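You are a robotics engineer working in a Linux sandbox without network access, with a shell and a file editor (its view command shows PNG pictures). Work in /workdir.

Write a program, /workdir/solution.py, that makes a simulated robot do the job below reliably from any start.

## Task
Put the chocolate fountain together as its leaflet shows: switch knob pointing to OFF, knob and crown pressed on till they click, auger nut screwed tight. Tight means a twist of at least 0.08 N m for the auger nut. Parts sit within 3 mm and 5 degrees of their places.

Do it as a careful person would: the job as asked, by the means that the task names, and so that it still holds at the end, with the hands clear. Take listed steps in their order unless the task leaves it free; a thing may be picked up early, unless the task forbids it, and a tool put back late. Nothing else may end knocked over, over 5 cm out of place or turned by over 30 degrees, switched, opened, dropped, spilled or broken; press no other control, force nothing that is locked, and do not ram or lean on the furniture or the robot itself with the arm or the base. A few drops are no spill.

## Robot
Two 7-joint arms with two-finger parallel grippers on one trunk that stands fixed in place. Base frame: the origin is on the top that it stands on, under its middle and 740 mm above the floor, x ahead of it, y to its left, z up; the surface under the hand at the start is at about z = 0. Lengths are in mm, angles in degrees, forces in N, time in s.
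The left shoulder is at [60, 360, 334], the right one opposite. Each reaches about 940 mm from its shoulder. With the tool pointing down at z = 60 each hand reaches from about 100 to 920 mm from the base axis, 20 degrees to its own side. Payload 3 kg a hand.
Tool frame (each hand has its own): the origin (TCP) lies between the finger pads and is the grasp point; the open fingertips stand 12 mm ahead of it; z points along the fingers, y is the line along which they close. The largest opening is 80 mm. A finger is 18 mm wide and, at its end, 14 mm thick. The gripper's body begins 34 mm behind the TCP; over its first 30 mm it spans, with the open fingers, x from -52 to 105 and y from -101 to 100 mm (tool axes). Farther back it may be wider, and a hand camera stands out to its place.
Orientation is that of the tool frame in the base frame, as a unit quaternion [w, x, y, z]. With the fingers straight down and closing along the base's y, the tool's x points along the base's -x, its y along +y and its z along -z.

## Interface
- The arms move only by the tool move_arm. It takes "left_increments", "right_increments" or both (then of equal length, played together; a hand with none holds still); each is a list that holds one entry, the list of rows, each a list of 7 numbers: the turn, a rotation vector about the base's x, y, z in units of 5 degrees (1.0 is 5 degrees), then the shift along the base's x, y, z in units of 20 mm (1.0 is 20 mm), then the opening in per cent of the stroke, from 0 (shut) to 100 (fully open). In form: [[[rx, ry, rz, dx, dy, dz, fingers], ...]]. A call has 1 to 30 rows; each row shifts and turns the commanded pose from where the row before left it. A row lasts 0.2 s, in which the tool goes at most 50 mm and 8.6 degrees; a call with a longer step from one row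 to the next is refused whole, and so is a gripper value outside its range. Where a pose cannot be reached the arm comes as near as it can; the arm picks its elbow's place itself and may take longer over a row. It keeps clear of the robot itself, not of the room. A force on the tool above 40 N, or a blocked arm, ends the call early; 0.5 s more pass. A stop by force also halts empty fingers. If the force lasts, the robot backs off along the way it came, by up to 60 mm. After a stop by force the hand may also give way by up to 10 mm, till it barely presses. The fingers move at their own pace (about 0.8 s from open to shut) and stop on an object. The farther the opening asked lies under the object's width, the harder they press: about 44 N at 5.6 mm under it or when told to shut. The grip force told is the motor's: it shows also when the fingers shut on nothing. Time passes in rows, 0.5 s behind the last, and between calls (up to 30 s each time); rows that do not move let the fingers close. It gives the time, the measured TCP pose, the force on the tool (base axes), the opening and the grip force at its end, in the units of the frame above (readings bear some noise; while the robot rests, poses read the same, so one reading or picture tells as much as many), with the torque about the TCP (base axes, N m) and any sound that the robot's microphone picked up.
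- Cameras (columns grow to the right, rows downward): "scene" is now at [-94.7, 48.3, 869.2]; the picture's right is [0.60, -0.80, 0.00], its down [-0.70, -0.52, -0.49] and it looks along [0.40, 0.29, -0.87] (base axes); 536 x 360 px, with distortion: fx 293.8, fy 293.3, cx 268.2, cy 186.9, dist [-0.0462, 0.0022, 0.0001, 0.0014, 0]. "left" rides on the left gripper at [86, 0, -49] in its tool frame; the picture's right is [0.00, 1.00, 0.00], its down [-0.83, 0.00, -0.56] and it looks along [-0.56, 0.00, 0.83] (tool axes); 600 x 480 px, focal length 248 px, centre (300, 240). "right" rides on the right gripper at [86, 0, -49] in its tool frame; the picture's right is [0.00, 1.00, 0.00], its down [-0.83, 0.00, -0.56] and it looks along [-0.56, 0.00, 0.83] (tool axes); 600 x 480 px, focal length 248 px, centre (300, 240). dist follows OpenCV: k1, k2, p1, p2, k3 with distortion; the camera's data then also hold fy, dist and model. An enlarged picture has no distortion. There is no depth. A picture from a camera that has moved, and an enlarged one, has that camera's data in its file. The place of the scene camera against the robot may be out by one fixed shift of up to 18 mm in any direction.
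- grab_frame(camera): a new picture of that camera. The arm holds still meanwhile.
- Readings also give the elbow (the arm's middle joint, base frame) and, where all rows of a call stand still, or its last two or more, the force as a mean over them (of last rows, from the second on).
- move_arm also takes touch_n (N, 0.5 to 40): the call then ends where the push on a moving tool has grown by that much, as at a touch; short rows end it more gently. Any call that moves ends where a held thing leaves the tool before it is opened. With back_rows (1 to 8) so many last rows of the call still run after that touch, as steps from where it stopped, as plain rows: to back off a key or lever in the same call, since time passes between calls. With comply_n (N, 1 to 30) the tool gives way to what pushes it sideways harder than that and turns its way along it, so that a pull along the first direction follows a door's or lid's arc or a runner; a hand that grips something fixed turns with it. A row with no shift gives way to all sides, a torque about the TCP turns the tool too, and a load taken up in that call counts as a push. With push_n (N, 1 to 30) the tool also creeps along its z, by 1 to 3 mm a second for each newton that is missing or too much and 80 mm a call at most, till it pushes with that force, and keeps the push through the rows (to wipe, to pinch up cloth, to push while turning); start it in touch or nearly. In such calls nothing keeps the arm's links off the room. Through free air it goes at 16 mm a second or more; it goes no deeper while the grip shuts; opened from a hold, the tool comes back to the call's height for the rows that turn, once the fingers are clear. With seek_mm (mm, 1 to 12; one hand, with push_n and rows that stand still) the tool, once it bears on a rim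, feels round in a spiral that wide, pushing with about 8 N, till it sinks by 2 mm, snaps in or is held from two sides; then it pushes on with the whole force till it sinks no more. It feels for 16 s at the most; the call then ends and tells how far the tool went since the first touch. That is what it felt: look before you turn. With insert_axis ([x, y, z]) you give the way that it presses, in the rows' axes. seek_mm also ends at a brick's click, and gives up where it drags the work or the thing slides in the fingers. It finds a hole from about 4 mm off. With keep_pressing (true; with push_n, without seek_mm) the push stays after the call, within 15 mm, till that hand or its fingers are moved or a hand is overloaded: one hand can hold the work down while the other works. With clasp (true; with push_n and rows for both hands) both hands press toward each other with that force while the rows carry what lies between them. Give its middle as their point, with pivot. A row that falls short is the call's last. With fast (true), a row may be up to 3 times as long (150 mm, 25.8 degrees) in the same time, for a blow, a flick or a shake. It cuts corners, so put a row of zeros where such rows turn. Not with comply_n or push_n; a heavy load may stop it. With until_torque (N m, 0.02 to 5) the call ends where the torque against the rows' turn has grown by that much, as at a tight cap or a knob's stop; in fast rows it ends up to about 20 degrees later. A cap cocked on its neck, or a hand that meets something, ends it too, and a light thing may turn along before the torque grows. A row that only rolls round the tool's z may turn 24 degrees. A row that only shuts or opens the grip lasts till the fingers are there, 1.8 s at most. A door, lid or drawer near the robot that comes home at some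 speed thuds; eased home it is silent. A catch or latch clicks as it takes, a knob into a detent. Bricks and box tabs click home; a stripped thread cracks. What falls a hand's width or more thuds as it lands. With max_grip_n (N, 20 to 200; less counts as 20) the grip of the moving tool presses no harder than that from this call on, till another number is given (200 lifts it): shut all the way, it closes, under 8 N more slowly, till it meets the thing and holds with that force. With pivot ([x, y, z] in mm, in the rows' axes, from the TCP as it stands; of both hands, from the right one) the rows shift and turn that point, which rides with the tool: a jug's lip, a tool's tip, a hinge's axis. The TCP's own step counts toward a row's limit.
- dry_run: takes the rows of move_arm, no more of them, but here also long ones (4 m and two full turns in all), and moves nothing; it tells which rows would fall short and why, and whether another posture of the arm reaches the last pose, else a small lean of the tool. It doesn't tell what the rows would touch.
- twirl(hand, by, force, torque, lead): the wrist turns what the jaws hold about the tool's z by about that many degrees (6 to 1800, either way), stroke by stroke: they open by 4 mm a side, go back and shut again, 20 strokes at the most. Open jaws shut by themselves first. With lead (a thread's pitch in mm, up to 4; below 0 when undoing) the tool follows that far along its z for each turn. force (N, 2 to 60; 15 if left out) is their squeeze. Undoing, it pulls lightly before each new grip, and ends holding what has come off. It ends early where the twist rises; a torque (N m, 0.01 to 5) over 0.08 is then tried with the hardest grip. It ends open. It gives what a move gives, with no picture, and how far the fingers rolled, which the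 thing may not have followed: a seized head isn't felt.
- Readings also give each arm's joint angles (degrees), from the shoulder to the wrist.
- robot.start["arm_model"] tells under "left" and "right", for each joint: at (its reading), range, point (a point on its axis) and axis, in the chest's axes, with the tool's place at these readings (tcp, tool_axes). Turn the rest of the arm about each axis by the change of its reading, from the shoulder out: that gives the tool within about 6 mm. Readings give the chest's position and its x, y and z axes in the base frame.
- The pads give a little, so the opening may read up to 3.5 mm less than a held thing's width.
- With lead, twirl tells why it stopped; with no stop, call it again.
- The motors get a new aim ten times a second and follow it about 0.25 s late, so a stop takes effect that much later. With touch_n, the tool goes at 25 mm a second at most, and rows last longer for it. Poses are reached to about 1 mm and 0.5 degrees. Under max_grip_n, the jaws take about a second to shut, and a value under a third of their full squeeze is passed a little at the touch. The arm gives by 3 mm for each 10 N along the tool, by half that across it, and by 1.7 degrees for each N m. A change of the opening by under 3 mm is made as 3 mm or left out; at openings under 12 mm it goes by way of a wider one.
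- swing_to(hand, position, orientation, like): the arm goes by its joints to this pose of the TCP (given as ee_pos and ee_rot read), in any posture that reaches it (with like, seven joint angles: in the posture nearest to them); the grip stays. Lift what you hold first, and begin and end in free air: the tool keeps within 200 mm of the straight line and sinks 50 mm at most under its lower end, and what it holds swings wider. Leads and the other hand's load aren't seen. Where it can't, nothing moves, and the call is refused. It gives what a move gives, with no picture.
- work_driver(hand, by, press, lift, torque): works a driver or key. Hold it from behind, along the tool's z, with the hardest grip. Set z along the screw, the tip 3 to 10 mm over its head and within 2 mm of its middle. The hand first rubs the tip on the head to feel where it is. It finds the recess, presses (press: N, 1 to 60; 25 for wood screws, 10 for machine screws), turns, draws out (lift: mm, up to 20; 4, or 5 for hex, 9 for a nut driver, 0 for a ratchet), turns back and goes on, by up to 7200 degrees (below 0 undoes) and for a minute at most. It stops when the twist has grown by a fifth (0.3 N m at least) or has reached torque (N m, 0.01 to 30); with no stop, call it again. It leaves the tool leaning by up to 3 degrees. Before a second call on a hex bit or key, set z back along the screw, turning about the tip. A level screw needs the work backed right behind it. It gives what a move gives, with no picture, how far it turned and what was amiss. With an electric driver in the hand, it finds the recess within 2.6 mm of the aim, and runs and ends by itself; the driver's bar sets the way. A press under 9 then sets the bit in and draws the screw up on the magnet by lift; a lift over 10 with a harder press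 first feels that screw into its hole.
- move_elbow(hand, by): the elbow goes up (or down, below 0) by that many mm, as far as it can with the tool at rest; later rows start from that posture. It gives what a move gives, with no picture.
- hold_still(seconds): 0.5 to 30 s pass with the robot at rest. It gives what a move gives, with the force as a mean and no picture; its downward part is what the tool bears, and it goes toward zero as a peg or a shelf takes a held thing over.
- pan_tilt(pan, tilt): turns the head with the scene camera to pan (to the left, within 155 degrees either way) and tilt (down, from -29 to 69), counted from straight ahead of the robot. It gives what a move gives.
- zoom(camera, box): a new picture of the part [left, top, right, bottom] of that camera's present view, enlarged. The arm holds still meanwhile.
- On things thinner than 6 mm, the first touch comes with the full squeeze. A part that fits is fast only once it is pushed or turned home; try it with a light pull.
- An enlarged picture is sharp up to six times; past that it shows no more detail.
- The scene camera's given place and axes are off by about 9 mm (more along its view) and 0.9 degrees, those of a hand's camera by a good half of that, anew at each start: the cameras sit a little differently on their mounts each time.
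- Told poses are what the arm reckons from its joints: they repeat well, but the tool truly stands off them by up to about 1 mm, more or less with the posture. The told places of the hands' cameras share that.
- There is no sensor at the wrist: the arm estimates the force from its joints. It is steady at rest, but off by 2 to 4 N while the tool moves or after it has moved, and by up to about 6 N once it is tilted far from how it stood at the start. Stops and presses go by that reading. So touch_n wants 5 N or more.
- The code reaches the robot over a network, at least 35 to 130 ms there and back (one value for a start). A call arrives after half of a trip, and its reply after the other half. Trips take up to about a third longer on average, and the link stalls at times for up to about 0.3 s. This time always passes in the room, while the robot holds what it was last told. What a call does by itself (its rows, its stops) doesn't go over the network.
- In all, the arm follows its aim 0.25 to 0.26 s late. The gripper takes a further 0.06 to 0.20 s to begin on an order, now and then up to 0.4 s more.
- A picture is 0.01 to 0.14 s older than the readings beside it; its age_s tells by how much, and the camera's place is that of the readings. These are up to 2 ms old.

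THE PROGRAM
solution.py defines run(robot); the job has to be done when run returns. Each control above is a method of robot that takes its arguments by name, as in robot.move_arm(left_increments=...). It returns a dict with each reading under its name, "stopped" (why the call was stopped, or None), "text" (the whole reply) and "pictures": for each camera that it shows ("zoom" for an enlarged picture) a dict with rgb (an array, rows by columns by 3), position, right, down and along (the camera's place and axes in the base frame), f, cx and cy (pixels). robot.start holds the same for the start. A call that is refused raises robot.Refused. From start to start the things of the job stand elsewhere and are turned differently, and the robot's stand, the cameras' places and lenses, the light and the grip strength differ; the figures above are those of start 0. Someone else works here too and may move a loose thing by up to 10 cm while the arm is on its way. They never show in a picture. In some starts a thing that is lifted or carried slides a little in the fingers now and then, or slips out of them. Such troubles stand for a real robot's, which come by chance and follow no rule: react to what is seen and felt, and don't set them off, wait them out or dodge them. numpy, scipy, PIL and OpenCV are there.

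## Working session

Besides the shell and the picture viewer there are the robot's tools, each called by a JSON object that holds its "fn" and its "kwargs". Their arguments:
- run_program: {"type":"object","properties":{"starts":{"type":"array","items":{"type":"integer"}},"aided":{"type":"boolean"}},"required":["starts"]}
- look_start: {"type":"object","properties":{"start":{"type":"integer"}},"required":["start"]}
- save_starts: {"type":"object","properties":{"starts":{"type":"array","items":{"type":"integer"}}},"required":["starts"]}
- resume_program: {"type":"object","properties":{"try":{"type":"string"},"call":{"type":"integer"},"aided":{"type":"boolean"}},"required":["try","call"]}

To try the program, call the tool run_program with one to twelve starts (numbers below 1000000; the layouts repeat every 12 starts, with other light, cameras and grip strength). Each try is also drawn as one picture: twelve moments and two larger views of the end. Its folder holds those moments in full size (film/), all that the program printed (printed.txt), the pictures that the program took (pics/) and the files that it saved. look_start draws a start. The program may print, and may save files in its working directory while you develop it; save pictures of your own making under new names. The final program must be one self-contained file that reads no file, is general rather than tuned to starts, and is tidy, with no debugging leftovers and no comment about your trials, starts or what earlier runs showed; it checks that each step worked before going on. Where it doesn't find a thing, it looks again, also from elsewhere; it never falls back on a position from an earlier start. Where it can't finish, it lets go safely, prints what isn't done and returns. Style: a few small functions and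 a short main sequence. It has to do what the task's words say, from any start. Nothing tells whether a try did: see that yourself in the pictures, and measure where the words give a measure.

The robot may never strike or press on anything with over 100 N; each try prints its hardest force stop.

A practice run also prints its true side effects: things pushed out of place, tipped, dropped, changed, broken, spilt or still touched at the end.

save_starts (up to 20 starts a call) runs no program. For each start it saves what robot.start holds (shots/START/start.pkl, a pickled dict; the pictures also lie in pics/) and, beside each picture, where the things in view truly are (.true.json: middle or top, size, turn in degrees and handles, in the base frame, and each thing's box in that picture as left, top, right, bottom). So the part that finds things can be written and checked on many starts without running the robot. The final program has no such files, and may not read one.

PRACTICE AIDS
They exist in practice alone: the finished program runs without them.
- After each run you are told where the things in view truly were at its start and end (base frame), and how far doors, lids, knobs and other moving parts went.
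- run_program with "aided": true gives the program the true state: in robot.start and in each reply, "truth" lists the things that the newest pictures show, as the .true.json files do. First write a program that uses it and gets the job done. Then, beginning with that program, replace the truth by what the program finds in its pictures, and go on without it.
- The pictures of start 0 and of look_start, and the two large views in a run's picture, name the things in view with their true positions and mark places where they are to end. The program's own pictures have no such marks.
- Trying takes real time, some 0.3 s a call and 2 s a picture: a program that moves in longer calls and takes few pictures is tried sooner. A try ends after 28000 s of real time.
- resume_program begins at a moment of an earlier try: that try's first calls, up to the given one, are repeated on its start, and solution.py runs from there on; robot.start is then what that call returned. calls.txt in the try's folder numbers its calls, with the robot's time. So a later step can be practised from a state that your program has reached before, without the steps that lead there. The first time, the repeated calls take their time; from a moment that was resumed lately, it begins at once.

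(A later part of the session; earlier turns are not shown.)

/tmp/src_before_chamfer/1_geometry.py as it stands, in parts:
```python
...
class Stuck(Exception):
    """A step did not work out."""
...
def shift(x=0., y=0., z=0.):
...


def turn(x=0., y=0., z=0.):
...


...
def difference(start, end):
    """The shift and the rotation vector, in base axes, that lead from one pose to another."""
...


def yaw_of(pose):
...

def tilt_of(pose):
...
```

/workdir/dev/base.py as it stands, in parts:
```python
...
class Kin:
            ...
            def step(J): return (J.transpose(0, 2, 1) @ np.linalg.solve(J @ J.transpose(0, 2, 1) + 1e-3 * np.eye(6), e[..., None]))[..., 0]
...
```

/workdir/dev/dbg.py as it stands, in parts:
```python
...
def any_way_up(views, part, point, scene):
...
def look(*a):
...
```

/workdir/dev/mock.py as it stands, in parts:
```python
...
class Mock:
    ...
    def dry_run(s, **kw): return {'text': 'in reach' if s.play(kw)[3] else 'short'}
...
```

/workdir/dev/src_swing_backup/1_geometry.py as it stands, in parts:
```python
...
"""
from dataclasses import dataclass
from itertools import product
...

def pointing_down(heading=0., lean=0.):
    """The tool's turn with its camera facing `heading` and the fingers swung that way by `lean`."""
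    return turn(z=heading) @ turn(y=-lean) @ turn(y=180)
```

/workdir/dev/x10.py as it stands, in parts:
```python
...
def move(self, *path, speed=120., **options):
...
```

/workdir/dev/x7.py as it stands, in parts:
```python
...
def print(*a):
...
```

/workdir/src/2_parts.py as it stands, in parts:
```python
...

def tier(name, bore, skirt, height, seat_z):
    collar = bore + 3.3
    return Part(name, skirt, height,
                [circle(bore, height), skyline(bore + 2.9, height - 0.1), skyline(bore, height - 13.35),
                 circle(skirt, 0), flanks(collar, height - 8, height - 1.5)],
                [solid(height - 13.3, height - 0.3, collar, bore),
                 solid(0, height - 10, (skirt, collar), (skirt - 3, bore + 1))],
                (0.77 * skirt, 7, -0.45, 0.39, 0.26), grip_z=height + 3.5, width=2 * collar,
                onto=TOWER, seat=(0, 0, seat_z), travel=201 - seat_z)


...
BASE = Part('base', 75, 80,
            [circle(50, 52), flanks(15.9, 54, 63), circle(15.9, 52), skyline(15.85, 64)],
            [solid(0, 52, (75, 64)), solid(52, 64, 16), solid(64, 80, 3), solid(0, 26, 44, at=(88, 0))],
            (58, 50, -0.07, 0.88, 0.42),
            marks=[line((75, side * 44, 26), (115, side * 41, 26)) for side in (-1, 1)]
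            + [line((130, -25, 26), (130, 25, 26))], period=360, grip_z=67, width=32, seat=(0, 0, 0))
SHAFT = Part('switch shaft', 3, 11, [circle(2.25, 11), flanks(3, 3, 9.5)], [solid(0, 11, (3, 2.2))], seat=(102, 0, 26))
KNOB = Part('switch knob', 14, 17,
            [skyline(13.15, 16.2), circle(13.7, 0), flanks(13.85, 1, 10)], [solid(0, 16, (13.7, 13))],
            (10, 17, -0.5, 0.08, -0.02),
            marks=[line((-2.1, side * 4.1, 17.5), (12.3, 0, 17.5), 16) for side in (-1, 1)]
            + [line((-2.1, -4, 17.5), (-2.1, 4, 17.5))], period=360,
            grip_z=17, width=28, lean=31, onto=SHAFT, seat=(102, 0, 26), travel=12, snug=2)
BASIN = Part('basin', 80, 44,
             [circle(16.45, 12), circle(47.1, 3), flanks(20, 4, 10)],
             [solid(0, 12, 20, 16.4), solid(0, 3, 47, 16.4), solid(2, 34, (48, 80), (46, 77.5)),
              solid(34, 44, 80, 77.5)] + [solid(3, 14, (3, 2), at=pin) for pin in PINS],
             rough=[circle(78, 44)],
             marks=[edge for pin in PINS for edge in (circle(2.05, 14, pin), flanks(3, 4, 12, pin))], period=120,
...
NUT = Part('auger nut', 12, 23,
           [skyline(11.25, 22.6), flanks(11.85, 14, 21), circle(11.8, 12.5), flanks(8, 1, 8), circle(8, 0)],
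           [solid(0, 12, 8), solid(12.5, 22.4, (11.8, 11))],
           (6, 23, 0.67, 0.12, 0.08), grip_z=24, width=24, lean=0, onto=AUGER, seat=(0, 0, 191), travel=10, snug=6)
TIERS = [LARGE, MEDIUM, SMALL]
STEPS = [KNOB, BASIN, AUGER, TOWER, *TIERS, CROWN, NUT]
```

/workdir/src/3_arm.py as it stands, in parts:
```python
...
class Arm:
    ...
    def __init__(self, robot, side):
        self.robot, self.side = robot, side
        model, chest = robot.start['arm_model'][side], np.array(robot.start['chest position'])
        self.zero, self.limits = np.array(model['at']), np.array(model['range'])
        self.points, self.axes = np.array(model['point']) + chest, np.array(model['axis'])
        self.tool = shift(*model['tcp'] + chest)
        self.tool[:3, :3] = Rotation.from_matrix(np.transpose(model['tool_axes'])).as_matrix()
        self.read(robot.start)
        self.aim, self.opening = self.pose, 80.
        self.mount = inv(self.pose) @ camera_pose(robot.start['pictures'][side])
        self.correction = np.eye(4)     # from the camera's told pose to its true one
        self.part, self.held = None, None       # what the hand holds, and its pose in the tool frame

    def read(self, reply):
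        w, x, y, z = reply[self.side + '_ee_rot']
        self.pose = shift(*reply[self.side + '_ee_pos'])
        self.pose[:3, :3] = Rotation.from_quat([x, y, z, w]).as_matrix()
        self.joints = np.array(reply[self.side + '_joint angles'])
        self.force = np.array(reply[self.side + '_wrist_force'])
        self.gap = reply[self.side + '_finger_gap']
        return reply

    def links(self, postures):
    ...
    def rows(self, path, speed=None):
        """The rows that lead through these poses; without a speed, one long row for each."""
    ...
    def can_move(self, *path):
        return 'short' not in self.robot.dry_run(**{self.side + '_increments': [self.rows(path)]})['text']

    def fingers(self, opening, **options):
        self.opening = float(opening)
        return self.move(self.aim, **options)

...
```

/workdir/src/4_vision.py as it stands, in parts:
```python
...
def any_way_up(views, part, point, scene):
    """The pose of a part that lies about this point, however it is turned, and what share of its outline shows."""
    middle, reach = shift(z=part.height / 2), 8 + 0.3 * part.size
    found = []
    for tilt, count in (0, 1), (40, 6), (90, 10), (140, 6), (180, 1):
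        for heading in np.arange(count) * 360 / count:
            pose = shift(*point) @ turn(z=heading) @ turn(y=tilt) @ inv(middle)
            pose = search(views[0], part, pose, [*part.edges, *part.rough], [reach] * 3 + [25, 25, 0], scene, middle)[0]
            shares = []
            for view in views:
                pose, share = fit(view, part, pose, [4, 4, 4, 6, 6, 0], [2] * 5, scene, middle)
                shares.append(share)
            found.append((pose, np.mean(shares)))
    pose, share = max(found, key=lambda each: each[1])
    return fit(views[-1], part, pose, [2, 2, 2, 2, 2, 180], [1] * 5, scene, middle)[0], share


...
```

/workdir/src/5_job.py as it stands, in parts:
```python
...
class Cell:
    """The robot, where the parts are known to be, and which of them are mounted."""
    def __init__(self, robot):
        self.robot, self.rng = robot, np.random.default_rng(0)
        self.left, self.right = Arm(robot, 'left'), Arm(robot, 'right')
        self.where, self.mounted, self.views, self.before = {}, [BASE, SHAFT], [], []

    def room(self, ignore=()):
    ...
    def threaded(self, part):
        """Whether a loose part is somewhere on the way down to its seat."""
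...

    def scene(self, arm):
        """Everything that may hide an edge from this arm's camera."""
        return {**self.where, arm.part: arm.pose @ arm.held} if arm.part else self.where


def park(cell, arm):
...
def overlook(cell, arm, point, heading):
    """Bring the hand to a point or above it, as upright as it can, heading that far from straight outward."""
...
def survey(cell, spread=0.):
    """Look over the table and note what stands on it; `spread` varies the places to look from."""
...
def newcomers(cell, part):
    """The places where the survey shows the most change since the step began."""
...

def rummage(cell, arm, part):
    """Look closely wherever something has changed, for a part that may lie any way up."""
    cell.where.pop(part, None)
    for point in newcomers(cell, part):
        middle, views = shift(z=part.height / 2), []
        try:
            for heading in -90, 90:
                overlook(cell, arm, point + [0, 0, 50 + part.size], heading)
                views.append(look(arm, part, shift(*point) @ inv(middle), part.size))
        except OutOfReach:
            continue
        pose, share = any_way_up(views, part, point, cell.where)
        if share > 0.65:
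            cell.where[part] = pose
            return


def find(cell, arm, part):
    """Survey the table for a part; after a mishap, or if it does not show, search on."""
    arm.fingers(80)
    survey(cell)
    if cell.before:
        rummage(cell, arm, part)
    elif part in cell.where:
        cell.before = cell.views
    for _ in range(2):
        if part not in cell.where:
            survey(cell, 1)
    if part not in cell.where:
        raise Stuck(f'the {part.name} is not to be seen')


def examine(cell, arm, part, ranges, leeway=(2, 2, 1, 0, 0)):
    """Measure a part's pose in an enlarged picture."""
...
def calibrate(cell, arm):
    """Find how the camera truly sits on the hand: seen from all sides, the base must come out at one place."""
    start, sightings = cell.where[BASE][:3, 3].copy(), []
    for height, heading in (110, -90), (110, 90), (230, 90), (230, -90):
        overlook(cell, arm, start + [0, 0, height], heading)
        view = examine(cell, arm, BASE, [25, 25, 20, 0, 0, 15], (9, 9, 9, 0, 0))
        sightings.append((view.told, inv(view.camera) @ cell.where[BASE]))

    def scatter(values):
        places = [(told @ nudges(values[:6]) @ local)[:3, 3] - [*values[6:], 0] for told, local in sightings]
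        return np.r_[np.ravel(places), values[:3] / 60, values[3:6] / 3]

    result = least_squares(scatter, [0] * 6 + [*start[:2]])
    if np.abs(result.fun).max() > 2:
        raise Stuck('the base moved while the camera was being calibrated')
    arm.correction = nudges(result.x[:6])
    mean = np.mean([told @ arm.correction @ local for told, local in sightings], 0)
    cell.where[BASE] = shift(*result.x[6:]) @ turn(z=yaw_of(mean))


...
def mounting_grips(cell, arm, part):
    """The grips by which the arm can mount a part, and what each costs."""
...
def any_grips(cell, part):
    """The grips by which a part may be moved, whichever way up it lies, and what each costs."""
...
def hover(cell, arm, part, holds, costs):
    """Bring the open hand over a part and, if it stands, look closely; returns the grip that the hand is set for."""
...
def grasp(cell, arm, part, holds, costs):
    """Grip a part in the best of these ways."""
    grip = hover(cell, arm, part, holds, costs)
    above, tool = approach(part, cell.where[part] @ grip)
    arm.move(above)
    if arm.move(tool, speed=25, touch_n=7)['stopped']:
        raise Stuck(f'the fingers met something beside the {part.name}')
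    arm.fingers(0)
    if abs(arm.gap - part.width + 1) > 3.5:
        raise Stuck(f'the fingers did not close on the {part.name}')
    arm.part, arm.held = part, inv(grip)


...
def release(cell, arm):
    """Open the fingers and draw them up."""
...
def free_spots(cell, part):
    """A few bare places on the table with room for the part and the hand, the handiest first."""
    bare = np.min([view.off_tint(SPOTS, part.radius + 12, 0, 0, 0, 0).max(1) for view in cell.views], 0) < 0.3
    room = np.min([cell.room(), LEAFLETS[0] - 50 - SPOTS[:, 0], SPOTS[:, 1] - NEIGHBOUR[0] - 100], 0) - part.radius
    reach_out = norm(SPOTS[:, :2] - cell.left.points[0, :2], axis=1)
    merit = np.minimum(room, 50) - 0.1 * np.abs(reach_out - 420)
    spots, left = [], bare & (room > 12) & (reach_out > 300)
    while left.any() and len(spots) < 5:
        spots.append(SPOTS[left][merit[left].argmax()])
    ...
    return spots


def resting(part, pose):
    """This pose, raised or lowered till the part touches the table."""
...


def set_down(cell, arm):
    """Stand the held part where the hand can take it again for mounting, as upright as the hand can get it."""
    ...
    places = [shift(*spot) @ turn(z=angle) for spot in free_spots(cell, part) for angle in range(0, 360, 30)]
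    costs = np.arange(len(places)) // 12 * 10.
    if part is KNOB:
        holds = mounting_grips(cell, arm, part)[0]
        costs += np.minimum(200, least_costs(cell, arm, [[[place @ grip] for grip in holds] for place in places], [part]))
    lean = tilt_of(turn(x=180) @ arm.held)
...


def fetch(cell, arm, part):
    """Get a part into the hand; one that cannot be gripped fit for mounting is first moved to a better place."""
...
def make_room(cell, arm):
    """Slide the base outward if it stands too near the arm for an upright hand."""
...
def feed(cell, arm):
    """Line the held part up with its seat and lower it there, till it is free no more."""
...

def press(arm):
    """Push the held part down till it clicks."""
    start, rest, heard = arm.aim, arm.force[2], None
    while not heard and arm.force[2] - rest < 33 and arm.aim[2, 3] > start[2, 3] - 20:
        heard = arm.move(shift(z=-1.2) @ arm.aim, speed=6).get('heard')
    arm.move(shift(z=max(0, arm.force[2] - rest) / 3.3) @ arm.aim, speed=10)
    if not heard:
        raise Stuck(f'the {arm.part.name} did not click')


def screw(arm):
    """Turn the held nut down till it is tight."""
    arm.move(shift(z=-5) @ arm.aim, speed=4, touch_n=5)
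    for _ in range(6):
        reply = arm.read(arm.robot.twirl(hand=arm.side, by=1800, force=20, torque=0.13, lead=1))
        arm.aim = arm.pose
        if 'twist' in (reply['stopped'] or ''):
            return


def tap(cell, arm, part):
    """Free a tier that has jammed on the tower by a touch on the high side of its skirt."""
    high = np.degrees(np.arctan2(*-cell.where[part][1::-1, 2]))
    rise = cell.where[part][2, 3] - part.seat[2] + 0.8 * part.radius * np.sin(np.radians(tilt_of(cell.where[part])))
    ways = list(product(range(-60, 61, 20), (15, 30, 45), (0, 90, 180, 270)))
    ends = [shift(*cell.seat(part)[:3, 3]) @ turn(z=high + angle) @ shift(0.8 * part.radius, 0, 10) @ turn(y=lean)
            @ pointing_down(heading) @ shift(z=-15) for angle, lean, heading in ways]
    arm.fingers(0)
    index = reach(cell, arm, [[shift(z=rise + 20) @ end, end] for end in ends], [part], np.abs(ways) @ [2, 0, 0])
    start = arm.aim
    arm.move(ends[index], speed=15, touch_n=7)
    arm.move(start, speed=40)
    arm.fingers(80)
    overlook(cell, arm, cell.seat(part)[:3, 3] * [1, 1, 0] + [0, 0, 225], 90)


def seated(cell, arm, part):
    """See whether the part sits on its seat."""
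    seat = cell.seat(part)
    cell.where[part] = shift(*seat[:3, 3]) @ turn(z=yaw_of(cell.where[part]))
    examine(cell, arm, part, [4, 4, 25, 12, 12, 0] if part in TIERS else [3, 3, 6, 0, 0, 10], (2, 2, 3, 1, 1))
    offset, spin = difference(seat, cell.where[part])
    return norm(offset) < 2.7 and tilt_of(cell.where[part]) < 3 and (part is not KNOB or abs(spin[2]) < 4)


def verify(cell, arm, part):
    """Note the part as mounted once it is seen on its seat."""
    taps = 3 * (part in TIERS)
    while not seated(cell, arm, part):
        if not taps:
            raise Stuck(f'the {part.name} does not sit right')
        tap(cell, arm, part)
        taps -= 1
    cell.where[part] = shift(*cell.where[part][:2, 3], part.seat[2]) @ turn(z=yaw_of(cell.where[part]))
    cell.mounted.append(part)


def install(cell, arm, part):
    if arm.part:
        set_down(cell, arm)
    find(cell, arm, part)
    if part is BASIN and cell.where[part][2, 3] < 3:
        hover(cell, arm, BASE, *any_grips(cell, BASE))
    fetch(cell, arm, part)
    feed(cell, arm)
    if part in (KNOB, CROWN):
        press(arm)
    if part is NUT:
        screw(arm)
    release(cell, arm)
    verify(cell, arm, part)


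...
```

```bash
cd /workdir && cp -r src dev/src_040 && python3 - <<'E'
import re
def sub(path, old, new):
    s = open(path).read(); assert s.count(old) == 1, (path, old, s.count(old)); open(path, 'w').write(s.replace(old, new))
J = 'src/5_job.py'; A = 'src/3_arm.py'; G = 'src/1_geometry.py'; V = 'src/4_vision.py'
sub(G, '''def pointing_down(''', '''def upright(pose, z):
    """The same place and turn, standing straight at this height."""
    return shift(*pose[:2, 3], z) @ turn(z=yaw_of(pose))


def pointing_down(''')
sub(A, '''        self.read(robot.start)
        self.aim, self.opening''', '''        self.clicked = False
        self.read(robot.start)
        self.aim, self.opening''')
sub(A, '''        self.gap = reply[self.side + '_finger_gap']
''', '''        self.gap = reply[self.side + '_finger_gap']
        self.clicked |= any(sound in (reply.get('heard') or '') for sound in ('snap', 'click'))
''')
sub(A, '''        return 'short' not in self.robot.dry_run(**{self.side + '_increments': [self.rows(path)]})['text']
''', '''        try:
            return 'short' not in self.robot.dry_run(**{self.side + '_increments': [self.rows(path)]})['text']
        except self.robot.Refused:
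            return False
''')
sub(J, '''def rummage(cell, arm, part):
    """Look closely wherever something has changed, for a part that may lie any way up."""
    cell.where.pop(part, None)
    for point in newcomers(cell, part):
        middle, views = shift(z=part.height / 2), []
        try:
            for heading in -90, 90:
                overlook(cell, arm, point + [0, 0, 50 + part.size], heading)
                views.append(look(arm, part, shift(*point) @ inv(middle), part.size))
        except OutOfReach:
            continue
        pose, share = any_way_up(views, part, point, cell.where)
        if share > 0.65:
            cell.where[part] = pose
            return


def find(cell, arm, part):
    """Survey the table for a part; after a mishap, or if it does not show, search on."""
    arm.fingers(80)
    survey(cell)
    if cell.before:
        rummage(cell, arm, part)
    elif part in cell.where:
        cell.before = cell.views
    for _ in range(2):
''', '''def rummage(cell, arm, part):
    """Look closely, where the survey has it and wherever something has changed, for a part that may lie any way up."""
    middle, best, needed = shift(z=part.height / 2), None, 0.62
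    points = [(cell.where[part] @ middle)[:3, 3]] if part in cell.where else []
    for point in [*points, *newcomers(cell, part)]:
        views = []
        for heading in -90, 90:
            with suppress(OutOfReach):
                overlook(cell, arm, point + [0, 0, 50 + part.size], heading)
                views.append(look(arm, part, shift(*point) @ inv(middle), part.size))
        if views:
            scene = {other: pose for other, pose in cell.where.items() if other is not part}
            pose, share = any_way_up(views, part, point, scene)
            if share > needed:
                best, needed = pose, share
            if share > 0.78:
                break
    cell.where.pop(part, None)
    if best is not None:
        cell.where[part] = upright(best, best[2, 3]) if tilt_of(best) < 3 else best


def find(cell, arm, part):
    """Survey the table for a part; after a mishap, or if it does not show, search on."""
    arm.fingers(80)
    survey(cell)
    if cell.before and part is not BASE:
        rummage(cell, arm, part)
    cell.before = cell.before or cell.views
    for _ in range(2):
''')
sub(G, 'from dataclasses', 'from contextlib import suppress\nfrom dataclasses')
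sub(J, "while left.any() and len(spots) < 5:", "while left.any() and len(spots) < 12:")
sub(J, "costs = np.arange(len(places)) // 12 * 10.", "costs = np.arange(len(places)) // 12 * 8.")
sub(J, "costs += np.minimum(200, least_costs", "costs += np.minimum(400, least_costs")
s = open(J).read()
a = s.index('def press(arm):'); b = s.index('def tap(cell')
s = s[:a] + '''def press(arm):
    """Push the held part down till it clicks; tells whether it did."""
    start, rest = arm.aim, arm.force[2]
    while not arm.clicked and arm.force[2] - rest < 33 and arm.aim[2, 3] > start[2, 3] - 20:
        arm.move(shift(z=-1.2) @ arm.aim, speed=6)
    arm.move(shift(z=max(0, arm.force[2] - rest) / 3.3) @ arm.aim, speed=10)
    return arm.clicked


def screw(arm):
    """Turn the held nut down; tells whether it became tight."""
    arm.move(shift(z=-5) @ arm.aim, speed=4, touch_n=5)
    for _ in range(6):
        reply = arm.read(arm.robot.twirl(hand=arm.side, by=1800, force=20, torque=0.13, lead=1))
        arm.aim = arm.pose
        if 'twist' in (reply['stopped'] or ''):
            return True
    return False


def fasten(cell, arm):
    """Press or screw the held part home if it needs that, and let go of it."""
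    part = arm.part
    if part.snug and (screw if part is NUT else press)(arm):
        cell.fastened.add(part)
    release(cell, arm)
    if part.snug and part not in cell.fastened:
        raise Stuck(f'the {part.name} is not fast')


''' + s[b:]
a = s.index('    arm.move(start, speed=40)\n    arm.fingers(80)')
s = s[:a] + '''    arm.move(start, speed=40)


def seated(cell, arm, part):
    """See whether the part sits on its seat."""
    seat = cell.seat(part)
    cell.where[part] = seat @ turn(z=yaw_of(cell.where[part]) - yaw_of(seat))
    examine(cell, arm, part, [4, 4, 25, 12, 12, 0] if part in TIERS else [3, 3, 6, 0, 0, 10], (2, 2, 3, 1, 1))
    offset, spin = difference(seat, cell.where[part])
    return norm(offset) < 2.7 and tilt_of(cell.where[part]) < 3 and (part is not KNOB or abs(spin[2]) < 4)


def verify(cell, arm, part):
    """Note the part as mounted once it is seen on its seat, if need be from other sides."""
    for heading in (None, 90, -90, 60, -60):
        if heading:
            arm.fingers(80)
            overlook(cell, arm, cell.seat(part)[:3, 3] + [0, 0, part.height + part.travel], heading)
        with suppress(Stuck):
            if seated(cell, arm, part):
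                cell.where[part] = upright(cell.where[part], part.seat[2])
                return cell.mounted.append(part)
            if part in TIERS and heading:
                tap(cell, arm, part)
    raise Stuck(f'the {part.name} does not sit right')


def install(cell, arm, part):
    """Mount a part, going on from wherever it is; what is on its seat already is never pulled off."""
    if arm.part:
        set_down(cell, arm)
    if part not in cell.fastened:
        find(cell, arm, part)
        if not cell.lowered(part):
            if part is BASIN:
                hover(cell, arm, BASE, *any_grips(cell, BASE))
            fetch(cell, arm, part)
            feed(cell, arm)
        elif part.snug:
            grasp(cell, arm, part, *mounting_grips(cell, arm, part))
        if arm.part:
            fasten(cell, arm)
    verify(cell, arm, part)


def prepare(cell, arm, part):
    find(cell, arm, part)
    calibrate(cell, arm)
    make_room(cell, arm)
    cell.where[SHAFT] = cell.where[BASE] @ shift(*SHAFT.seat)


def persist(cell, step, part):
    """Do a step; after a mishap, get the hand clear and try again."""
    arm, cell.before = cell.left, []
    for tries_left in reversed(range(6)):
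        try:
            return step(cell, arm, part)
        except (Stuck, cell.robot.Refused) as trouble:
            print(f'Trouble: {trouble}.')
            if not tries_left:
                raise
        if not arm.part:
            arm.fingers(min(80, part.width + 12))
        arm.move(shift(z=30) @ arm.aim, speed=50)


def withdraw(cell, arm):
    """Lower whatever the hand still holds till it rests, let go, and get the hand clear."""
    if arm.part:
        with suppress(Stuck):
            set_down(cell, arm)
    if arm.part:
        arm.move(shift(z=-arm.aim[2, 3]) @ arm.aim, speed=20, touch_n=6)
        release(cell, arm)
    park(cell, arm)


def run(robot):
    cell = Cell(robot)
    try:
        park(cell, cell.right)
        persist(cell, prepare, BASE)
        for part in STEPS:
            persist(cell, install, part)
    except (Stuck, robot.Refused):
        print('Not done:', ', '.join(part.name for part in STEPS if part not in cell.mounted))
    with suppress(Stuck, robot.Refused):
        withdraw(cell, cell.left)
'''
open(J, 'w').write(s)
sub(J, '''        self.where, self.mounted, self.views, self.before = {}, [BASE, SHAFT], [], []
''', '''        self.where, self.mounted, self.fastened = {}, [BASE, SHAFT], set()
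        self.views, self.before = [], []        # the latest survey, and the first one of this step
''')
sub(J, '''    def scene(self, arm):''', '''    def lowered(self, part):
        """Whether a loose part is on its seat, or so near it that it may be pressed, screwed or tapped home."""
        rise = self.where[part][2, 3] - part.seat[2]
        return self.threaded(part) and abs(rise) < (25 if part in TIERS else part.snug + 2.5)

    def scene(self, arm):''')
sub(J, "    arm.part, arm.held = part, inv(grip)\n", "    arm.part, arm.held, arm.clicked = part, inv(grip), False\n")
sub(J, "    cell.where[BASE] = shift(*result.x[6:]) @ turn(z=yaw_of(mean))", "    cell.where[BASE] = shift(*result.x[6:]) @ turn(z=yaw_of(mean))")
sub(J, "    if part is BASIN and", "    if part is BASIN and") if False else None
# table constraint in any_way_up
sub(V, '''            found.append((pose, np.mean(shares)))
''', '''            found.append((pose, np.mean(shares) * (resting(part, pose)[2, 3] < pose[2, 3] + 6)))
''')
s = open(J).read(); a = s.index('def resting('); b = s.index('def set_down(')
rest = s[a:b]; open(J, 'w').write(s[:a] + s[b:])
sub('src/2_parts.py', 'def tier(name', rest + 'def tier(name')
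E
dev/build.sh dev/dbg.py dev/x7.py dev/x10.py; sed -n 1,12p dev/x10.py >/dev/null; grep -n "_verify\|def find\|def feed" dev/dbg.py
```

```text
1428 solution.py
148:def feed(cell, arm):
155:_verify = verify
160:        _verify(cell, arm, part)
169:def find(cell, arm, wanted):
```

{"fn": "run_program", "kwargs": {"starts": [60,61,62,63,64,65,66,67], "aided": true}}

```text
start 60: the program ran to its end; ended at 702 s after 338 calls; force stops 0; side effects: none; picture: runs/041_start60/film.png
truly, at the start (base frame, mm): fountain base middle [334.0, 467.0, 40.0], turned -92.0 degrees; steel basin middle [385.0, 690.0, 22.0], turned -65.0 degrees; auger middle [199.0, 650.0, 79.0], turned -86.0 degrees; tower middle [236.0, 808.0, 65.0], turned -31.0 degrees; large tier middle [400.0, 310.0, 13.0], turned -90.0 degrees; medium tier middle [217.0, 311.0, 13.0], turned -100.0 degrees; small tier middle [310.0, 195.0, 12.0], turned -90.0 degrees; switch knob middle [110.0, 253.0, 9.0], turned -20.0 degrees; crown middle [402.0, 175.0, 9.0], turned -70.0 degrees; auger nut middle [175.0, 554.0, 12.0], turned -99.0 degrees; pump leaflet middle [589.0, 140.0, 133.0], turned -90.0 degrees; prize wheel leaflet middle [675.0, -186.0, 133.0], turned 0.0 degrees; drying stand middle [199.0, 650.0, 12.0], turned -106.0 degrees; thumb nut middle [309.0, -76.0, 123.0], turned -90.0 degrees; thumb nut middle [265.0, 1.0, 123.0], turned -90.0 degrees; clamp ring middle [265.0, -39.0, 116.0], turned -90.0 degrees
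truly, at the end (base frame, mm): fountain base middle [335.0, 466.0, 40.0], turned -92.0 degrees; steel basin middle [362.0, 466.0, 74.0], turned -93.0 degrees; auger middle [362.0, 465.0, 133.0], turned 179.0 degrees; tower middle [429.0, 607.0, 33.0], turned 84.0 degrees; large tier middle [400.0, 310.0, 13.0], turned -90.0 degrees; medium tier middle [217.0, 311.0, 13.0], turned -100.0 degrees; small tier middle [310.0, 195.0, 12.0], turned -90.0 degrees; switch knob middle [260.0, 469.0, 35.0], turned -92.0 degrees; crown middle [402.0, 175.0, 9.0], turned -70.0 degrees; auger nut middle [175.0, 554.0, 12.0], turned -99.0 degrees; thumb nut middle [309.0, -76.0, 123.0], turned -90.0 degrees; drying stand middle [199.0, 650.0, 12.0], turned -106.0 degrees; thumb nut middle [221.0, -76.0, 123.0], turned -90.0 degrees; clamp ring middle [265.0, -39.0, 116.0], turned -90.0 degrees; pump housing middle [265.0, -67.0, 97.0], turned -90.0 degrees; lock cap middle [265.0, -50.0, 94.0], turned -90.0 degrees
Trouble: the tower slipped out of the fingers.
Trouble: the left arm cannot reach the place.
Trouble: the left arm cannot reach the place.
Trouble: the left arm cannot reach the place.
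Trouble: the left arm cannot reach the place.
Trouble: the left arm cannot reach the place.
Not done: tower, large tier, medium tier, small tier, crown, auger nut
t 702.1 calls 338

start 61: the program ran to its end; ended at 1135 s after 520 calls; force stops 0; side effects: none; picture: runs/041_start61/film.png
truly, at the start (base frame, mm): fountain base middle [345.0, 480.0, 40.0], turned -94.0 degrees; steel basin middle [385.0, 690.0, 22.0], turned -65.0 degrees; auger middle [223.0, 688.0, 79.0], turned -52.0 degrees; large tier middle [400.0, 310.0, 13.0], turned -90.0 degrees; medium tier middle [269.0, 330.0, 13.0], turned -95.0 degrees; small tier middle [310.0, 195.0, 12.0], turned -90.0 degrees; switch knob middle [170.0, 248.0, 9.0], turned 8.0 degrees; crown middle [416.0, 200.0, 9.0], turned -81.0 degrees; pump leaflet middle [589.0, 140.0, 133.0], turned -90.0 degrees; fountain leaflet middle [589.0, 570.0, 133.0], turned -90.0 degrees; thumb nut middle [309.0, -76.0, 123.0], turned -90.0 degrees; thumb nut middle [265.0, 1.0, 123.0], turned -90.0 degrees; prize wheel leaflet middle [675.0, -187.0, 133.0], turned 0.0 degrees; clamp ring middle [265.0, -39.0, 116.0], turned -90.0 degrees; pump housing middle [265.0, -67.0, 97.0], turned -90.0 degrees; drying stand middle [223.0, 688.0, 12.0], turned -72.0 degrees
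truly, at the end (base frame, mm): fountain base middle [345.0, 480.0, 40.0], turned -94.0 degrees; steel basin middle [372.0, 478.0, 74.0], turned 147.0 degrees; auger middle [316.0, 633.0, 12.0], turned 161.0 degrees; tower middle [121.0, 655.0, 65.0], turned -57.0 degrees; large tier middle [400.0, 310.0, 13.0], turned -90.0 degrees; medium tier middle [269.0, 330.0, 13.0], turned -95.0 degrees; small tier middle [310.0, 195.0, 12.0], turned -90.0 degrees; switch knob middle [270.0, 485.0, 35.0], turned -94.0 degrees; crown middle [416.0, 200.0, 9.0], turned -81.0 degrees; auger nut middle [185.0, 471.0, 12.0], turned -77.0 degrees; drying stand middle [223.0, 688.0, 12.0], turned -72.0 degrees; fountain leaflet middle [604.0, 574.0, 133.0], turned -89.0 degrees; thumb nut middle [309.0, -76.0, 123.0], turned -90.0 degrees; thumb nut middle [221.0, -76.0, 123.0], turned -90.0 degrees; clamp ring middle [265.0, -39.0, 116.0], turned -90.0 degrees; pump housing middle [265.0, -67.0, 97.0], turned -90.0 degrees
e: the switch knob slipped out of the fingers.
Trouble: the fingers met something beside the switch knob.
Trouble: the basin slipped out of the fingers.
Trouble: the left arm cannot reach the place.
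Trouble: the auger slipped out of the fingers.
Trouble: the left arm cannot reach the place.
Trouble: the auger is not in the fingers as it was gripped.
Trouble: the fingers did not close on the auger.
Trouble: the auger is not where it was expected.
Trouble: the fingers met something beside the auger.
Not done: auger, tower, large tier, medium tier, small tier, crown, auger nut
t 1135.2 calls 520

start 62: the program ran to its end; ended at 977 s after 506 calls; force stops 1, the hardest at 40 N; side effects: none; picture: runs/041_start62/film.png
truly, at the start (base frame, mm): fountain base middle [357.0, 466.0, 40.0], turned -89.0 degrees; steel basin middle [385.0, 690.0, 22.0], turned -65.0 degrees; tower middle [367.0, 831.0, 65.0], turned -39.0 degrees; large tier middle [400.0, 310.0, 13.0], turned -90.0 degrees; medium tier middle [208.0, 315.0, 13.0], turned -103.0 degrees; small tier middle [310.0, 195.0, 12.0], turned -90.0 degrees; switch knob middle [208.0, 216.0, 9.0], turned -46.0 degrees; crown middle [449.0, 160.0, 9.0], turned -75.0 degrees; pump leaflet middle [589.0, 140.0, 133.0], turned -90.0 degrees; prize wheel leaflet middle [675.0, -187.0, 133.0], turned 0.0 degrees; fountain leaflet middle [589.0, 570.0, 133.0], turned -90.0 degrees; thumb nut middle [309.0, -76.0, 123.0], turned -90.0 degrees; thumb nut middle [265.0, 1.0, 123.0], turned -90.0 degrees; clamp ring middle [265.0, -39.0, 116.0], turned -90.0 degrees; pump housing middle [265.0, -67.0, 97.0], turned -90.0 degrees; feeder leaflet middle [791.0, 320.0, 133.0], turned 90.0 degrees
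truly, at the end (base frame, mm): fountain base middle [357.0, 466.0, 40.0], turned -89.0 degrees; steel basin middle [384.0, 467.0, 74.0], turned -89.0 degrees; auger middle [385.0, 466.0, 133.0], turned -89.0 degrees; tower middle [392.0, 467.0, 120.0], turned -89.0 degrees; large tier middle [384.0, 467.0, 108.0], turned -88.0 degrees; medium tier middle [384.0, 467.0, 135.0], turned -69.0 degrees; small tier middle [384.0, 467.0, 159.0], turned -56.0 degrees; switch knob middle [282.0, 465.0, 35.0], turned -89.0 degrees; crown middle [384.0, 467.0, 185.0], turned -32.0 degrees; auger nut middle [385.0, 466.0, 203.0], turned -10.0 degrees; thumb nut middle [309.0, -76.0, 123.0], turned -90.0 degrees; drying stand middle [219.0, 636.0, 12.0], turned -113.0 degrees; thumb nut middle [221.0, -76.0, 123.0], turned -90.0 degrees; clamp ring middle [265.0, -39.0, 116.0], turned -90.0 degrees; pump housing middle [265.0, -67.0, 97.0], turned -90.0 degrees; coin trap middle [265.0, -50.0, 86.0], turned -90.0 degrees
Trouble: the crown slipped out of the fingers.
Trouble: the left arm was stopped on its way.
Trouble: the left arm cannot reach the place.
Trouble: the left arm cannot reach the place.
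Trouble: the left arm cannot reach the place.
Trouble: the auger nut slipped out of the fingers.
t 976.7 calls 506

start 63: the program ran to its end; ended at 1116 s after 599 calls; force stops 0; side effects: none; picture: runs/041_start63/film.png
truly, at the start (base frame, mm): fountain base middle [357.0, 477.0, 40.0], turned -96.0 degrees; steel basin middle [385.0, 690.0, 22.0], turned -65.0 degrees; auger middle [174.0, 642.0, 79.0], turned -59.0 degrees; tower middle [133.0, 739.0, 65.0], turned -3.0 degrees; large tier middle [400.0, 310.0, 13.0], turned -90.0 degrees; medium tier middle [215.0, 317.0, 13.0], turned -82.0 degrees; small tier middle [310.0, 195.0, 12.0], turned -90.0 degrees; switch knob middle [100.0, 240.0, 9.0], turned 0.0 degrees; crown middle [439.0, 185.0, 9.0], turned -76.0 degrees; auger nut middle [189.0, 508.0, 12.0], turned -119.0 degrees; pump leaflet middle [589.0, 140.0, 133.0], turned -90.0 degrees; thumb nut middle [309.0, -76.0, 123.0], turned -90.0 degrees; thumb nut middle [265.0, 1.0, 123.0], turned -90.0 degrees; clamp ring middle [265.0, -39.0, 116.0], turned -90.0 degrees; pump housing middle [265.0, -67.0, 97.0], turned -90.0 degrees; thumb nut middle [221.0, -76.0, 123.0], turned -90.0 degrees
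truly, at the end (base frame, mm): 
annot reach the place.
Trouble: the left arm cannot reach the place.
Trouble: the fingers met something beside the switch knob.
Trouble: the tower slipped out of the fingers.
Trouble: the large tier slipped out of the fingers.
Trouble: the fingers met something beside the large tier.
Trouble: the fingers met something beside the large tier.
Trouble: the fingers met something beside the large tier.
Trouble: the fingers met something beside the large tier.
Trouble: the fingers met something beside the large tier.
Not done: large tier, medium tier, small tier, crown, auger nut
t 1116.0 calls 599

start 64: the program ran to its end; ended at 775 s after 369 calls; force stops 0; side effects: none; picture: runs/041_start64/film.png
truly, at the start (base frame, mm): fountain base middle [351.0, 479.0, 40.0], turned -96.0 degrees; steel basin middle [385.0, 690.0, 22.0], turned -65.0 degrees; auger middle [233.0, 641.0, 79.0], turned -64.0 degrees; tower middle [140.0, 680.0, 65.0], turned -16.0 degrees; large tier middle [400.0, 310.0, 13.0], turned -90.0 degrees; medium tier middle [263.0, 315.0, 13.0], turned -80.0 degrees; small tier middle [310.0, 195.0, 12.0], turned -90.0 degrees; switch knob middle [168.0, 284.0, 9.0], turned -39.0 degrees; crown middle [446.0, 157.0, 9.0], turned -67.0 degrees; auger nut middle [194.0, 560.0, 12.0], turned -106.0 degrees; pump leaflet middle [589.0, 140.0, 133.0], turned -90.0 degrees; thumb nut middle [309.0, -76.0, 123.0], turned -90.0 degrees; prize wheel leaflet middle [675.0, -187.0, 133.0], turned 0.0 degrees; thumb nut middle [265.0, 1.0, 123.0], turned -90.0 degrees; clamp ring middle [265.0, -39.0, 116.0], turned -90.0 degrees; pump housing middle [265.0, -67.0, 97.0], turned -90.0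 degrees
truly, at the end (base frame, mm): fountain base middle [351.0, 479.0, 40.0], turned -96.0 degrees; steel basin middle [377.0, 476.0, 74.0], turned -66.0 degrees; auger middle [378.0, 476.0, 133.0], turned -96.0 degrees; tower middle [385.0, 479.0, 120.0], turned -66.0 degrees; large tier middle [382.0, 534.0, 102.0], turned -2.0 degrees; medium tier middle [263.0, 315.0, 13.0], turned -80.0 degrees; small tier middle [310.0, 195.0, 12.0], turned -90.0 degrees; switch knob middle [277.0, 486.0, 35.0], turned -95.0 degrees; crown middle [446.0, 157.0, 9.0], turned -67.0 degrees; auger nut middle [194.0, 560.0, 12.0], turned -106.0 degrees; thumb nut middle [309.0, -76.0, 123.0], turned -90.0 degrees; drying stand middle [233.0, 641.0, 12.0], turned -84.0 degrees; thumb nut middle [221.0, -76.0, 123.0], turned -90.0 degrees; clamp ring middle [265.0, -39.0, 116.0], turned -90.0 degrees; pump housing middle [265.0, -67.0, 97.0], turned -90.0 degrees; coin trap middle [265.0, -50.0, 86.0], turned -90.0 degrees
Trouble: the large tier slipped out of the fingers.
Trouble: the fingers met something beside the large tier.
Trouble: the left arm cannot reach the place.
Trouble: the left arm cannot reach the place.
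Trouble: the left arm cannot reach the place.
Trouble: the left arm cannot reach the place.
Not done: large tier, medium tier, small tier, crown, auger nut
t 774.9 calls 369

start 65: the program ran to its end; ended at 893 s after 432 calls; force stops 0; side effects: none; picture: runs/041_start65/film.png
truly, at the start (base frame, mm): fountain base middle [355.0, 470.0, 40.0], turned -87.0 degrees; steel basin middle [385.0, 690.0, 22.0], turned -65.0 degrees; tower middle [314.0, 837.0, 65.0], turned -58.0 degrees; large tier middle [400.0, 310.0, 13.0], turned -90.0 degrees; medium tier middle [258.0, 304.0, 13.0], turned -85.0 degrees; small tier middle [310.0, 195.0, 12.0], turned -90.0 degrees; switch knob middle [133.0, 256.0, 9.0], turned -13.0 degrees; crown middle [391.0, 209.0, 9.0], turned -82.0 degrees; pump leaflet middle [589.0, 140.0, 133.0], turned -90.0 degrees; thumb nut middle [309.0, -76.0, 123.0], turned -90.0 degrees; thumb nut middle [265.0, 1.0, 123.0], turned -90.0 degrees; fountain leaflet middle [589.0, 570.0, 133.0], turned -90.0 degrees; prize wheel leaflet middle [675.0, -187.0, 133.0], turned 0.0 degrees; clamp ring middle [265.0, -39.0, 116.0], turned -90.0 degrees; pump housing middle [265.0, -67.0, 97.0], turned -90.0 degrees; drying stand middle [192.0, 628.0, 12.0], turned -98.0 degrees
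truly, at the end (base frame, mm): 
Trouble: the tower is not in the fingers as it was gripped.
Trouble: the tower is not where it was expected.
Trouble: the large tier slipped out of the fingers.
Trouble: the fingers met something beside the large tier.
Trouble: the fingers met something beside the large tier.
Trouble: the fingers met something beside the large tier.
Trouble: the fingers met something beside the large tier.
Trouble: the fingers met something beside the large tier.
Not done: large tier, medium tier, small tier, crown, auger nut
t 893.4 calls 432

start 66: the program ran to its end; ended at 939 s after 428 calls; force stops 0; side effects: none; picture: runs/041_start66/film.png
truly, at the start (base frame, mm): fountain base middle [353.0, 481.0, 40.0], turned -94.0 degrees; steel basin middle [385.0, 690.0, 22.0], turned -65.0 degrees; auger middle [217.0, 645.0, 79.0], turned -66.0 degrees; tower middle [155.0, 745.0, 65.0], turned -5.0 degrees; large tier middle [400.0, 310.0, 13.0], turned -90.0 degrees; medium tier middle [260.0, 299.0, 13.0], turned -89.0 degrees; small tier middle [310.0, 195.0, 12.0], turned -90.0 degrees; switch knob middle [139.0, 257.0, 9.0], turned -24.0 degrees; crown middle [408.0, 203.0, 9.0], turned -92.0 degrees; auger nut middle [171.0, 430.0, 12.0], turned -95.0 degrees; thumb nut middle [309.0, -76.0, 123.0], turned -90.0 degrees; pump leaflet middle [589.0, 140.0, 133.0], turned -90.0 degrees; thumb nut middle [265.0, 1.0, 123.0], turned -90.0 degrees; drying stand middle [217.0, 645.0, 12.0], turned -86.0 degrees; clamp ring middle [265.0, -39.0, 116.0], turned -90.0 degrees; pump housing middle [265.0, -67.0, 97.0], turned -90.0 degrees
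truly, at the end (base frame, mm): fountain base middle [353.0, 481.0, 40.0], turned -94.0 degrees; steel basin middle [381.0, 480.0, 74.0], turned 147.0 degrees; auger middle [432.0, 662.0, 12.0], turned -178.0 degrees; tower middle [242.0, 776.0, 65.0], turned -11.0 degrees; large tier middle [400.0, 310.0, 13.0], turned -90.0 degrees; medium tier middle [260.0, 299.0, 13.0], turned -89.0 degrees; small tier middle [310.0, 195.0, 12.0], turned -90.0 degrees; switch knob middle [279.0, 486.0, 35.0], turned -94.0 degrees; crown middle [408.0, 203.0, 9.0], turned -92.0 degrees; auger nut middle [171.0, 430.0, 12.0], turned -95.0 degrees; fountain leaflet middle [591.0, 570.0, 133.0], turned -90.0 degrees; drying stand middle [217.0, 645.0, 12.0], turned -86.0 degrees; thumb nut middle [309.0, -76.0, 123.0], turned -90.0 degrees; thumb nut middle [221.0, -76.0, 123.0], turned -90.0 degrees; clamp ring middle [265.0, -39.0, 116.0], turned -90.0 degrees; jam crate leaflet middle [791.0, 775.0, 133.0], turned 90.0 degrees
Trouble: the switch knob slipped out of the fingers.
Trouble: the basin slipped out of the fingers.
Trouble: the auger slipped out of the fingers.
Trouble: the fingers met something beside the auger.
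Trouble: the fingers met something beside the auger.
Trouble: the fingers met something beside the auger.
Trouble: the fingers met something beside the auger.
Trouble: the fingers met something beside the auger.
Not done: auger, tower, large tier, medium tier, small tier, crown, auger nut
t 938.6 calls 428

start 67: the program ran to its end; ended at 1266 s after 614 calls; force stops 0; side effects: none; picture: runs/041_start67/film.png
truly, at the start (base frame, mm): fountain base middle [338.0, 490.0, 40.0], turned -90.0 degrees; steel basin middle [385.0, 690.0, 22.0], turned -65.0 degrees; auger middle [220.0, 659.0, 79.0], turned -71.0 degrees; tower middle [116.0, 635.0, 65.0], turned -36.0 degrees; large tier middle [386.0, 336.0, 13.0], turned -92.0 degrees; medium tier middle [195.0, 337.0, 13.0], turned -87.0 degrees; small tier middle [301.0, 213.0, 12.0], turned -96.0 degrees; switch knob middle [135.0, 210.0, 9.0], turned -33.0 degrees; crown middle [418.0, 232.0, 9.0], turned -108.0 degrees; auger nut middle [198.0, 523.0, 12.0], turned -85.0 degrees; pump leaflet middle [589.0, 140.0, 133.0], turned -90.0 degrees; thumb nut middle [309.0, -76.0, 123.0], turned -90.0 degrees; thumb nut middle [265.0, 1.0, 123.0], turned -90.0 degrees; clamp ring middle [265.0, -39.0, 116.0], turned -90.0 degrees; pump housing middle [265.0, -67.0, 97.0], turned -90.0 degrees; thumb nut middle [221.0, -76.0, 123.0], turned -90.0 degrees
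truly, at the end (base frame, mm): fountain base middle [338.0, 490.0, 40.0], turned -90.0 degrees; steel basin middle [365.0, 490.0, 74.0], turned 151.0 degrees; auger middle [365.0, 490.0, 133.0], turned -90.0 degrees; tower middle [362.0, 483.0, 120.0], turned 150.0 degrees; large tier middle [486.0, 447.0, 30.0], turned -110.0 degrees; medium tier middle [195.0, 337.0, 13.0], turned -87.0 degrees; small tier middle [301.0, 213.0, 12.0], turned -96.0 degrees; switch knob middle [263.0, 490.0, 35.0], turned -90.0 degrees; crown middle [418.0, 232.0, 9.0], turned -108.0 degrees; auger nut middle [198.0, 523.0, 12.0], turned -85.0 degrees; thumb nut middle [309.0, -76.0, 123.0], turned -90.0 degrees; drying stand middle [220.0, 659.0, 12.0], turned -91.0 degrees; thumb nut middle [221.0, -76.0, 123.0], turned -90.0 degrees; clamp ring middle [265.0, -39.0, 116.0], turned -90.0 degrees; pump housing middle [265.0, -67.0, 97.0], turned -90.0 degrees; lock cap middle [265.0, -50.0, 94.0], turned -90.0 degrees
witch knob is not where it was expected.
Trouble: the basin slipped out of the fingers.
Trouble: the auger slipped out of the fingers.
Trouble: the tower slipped out of the fingers.
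Trouble: the fingers met something beside the tower.
Trouble: the large tier slipped out of the fingers.
Trouble: the left arm cannot reach the place.
Trouble: the left arm cannot reach the place.
Trouble: the left arm cannot reach the place.
Trouble: the left arm cannot reach the place.
Trouble: the left arm cannot reach the place.
Not done: large tier, medium tier, small tier, crown, auger nut
t 1266.1 calls 614
```

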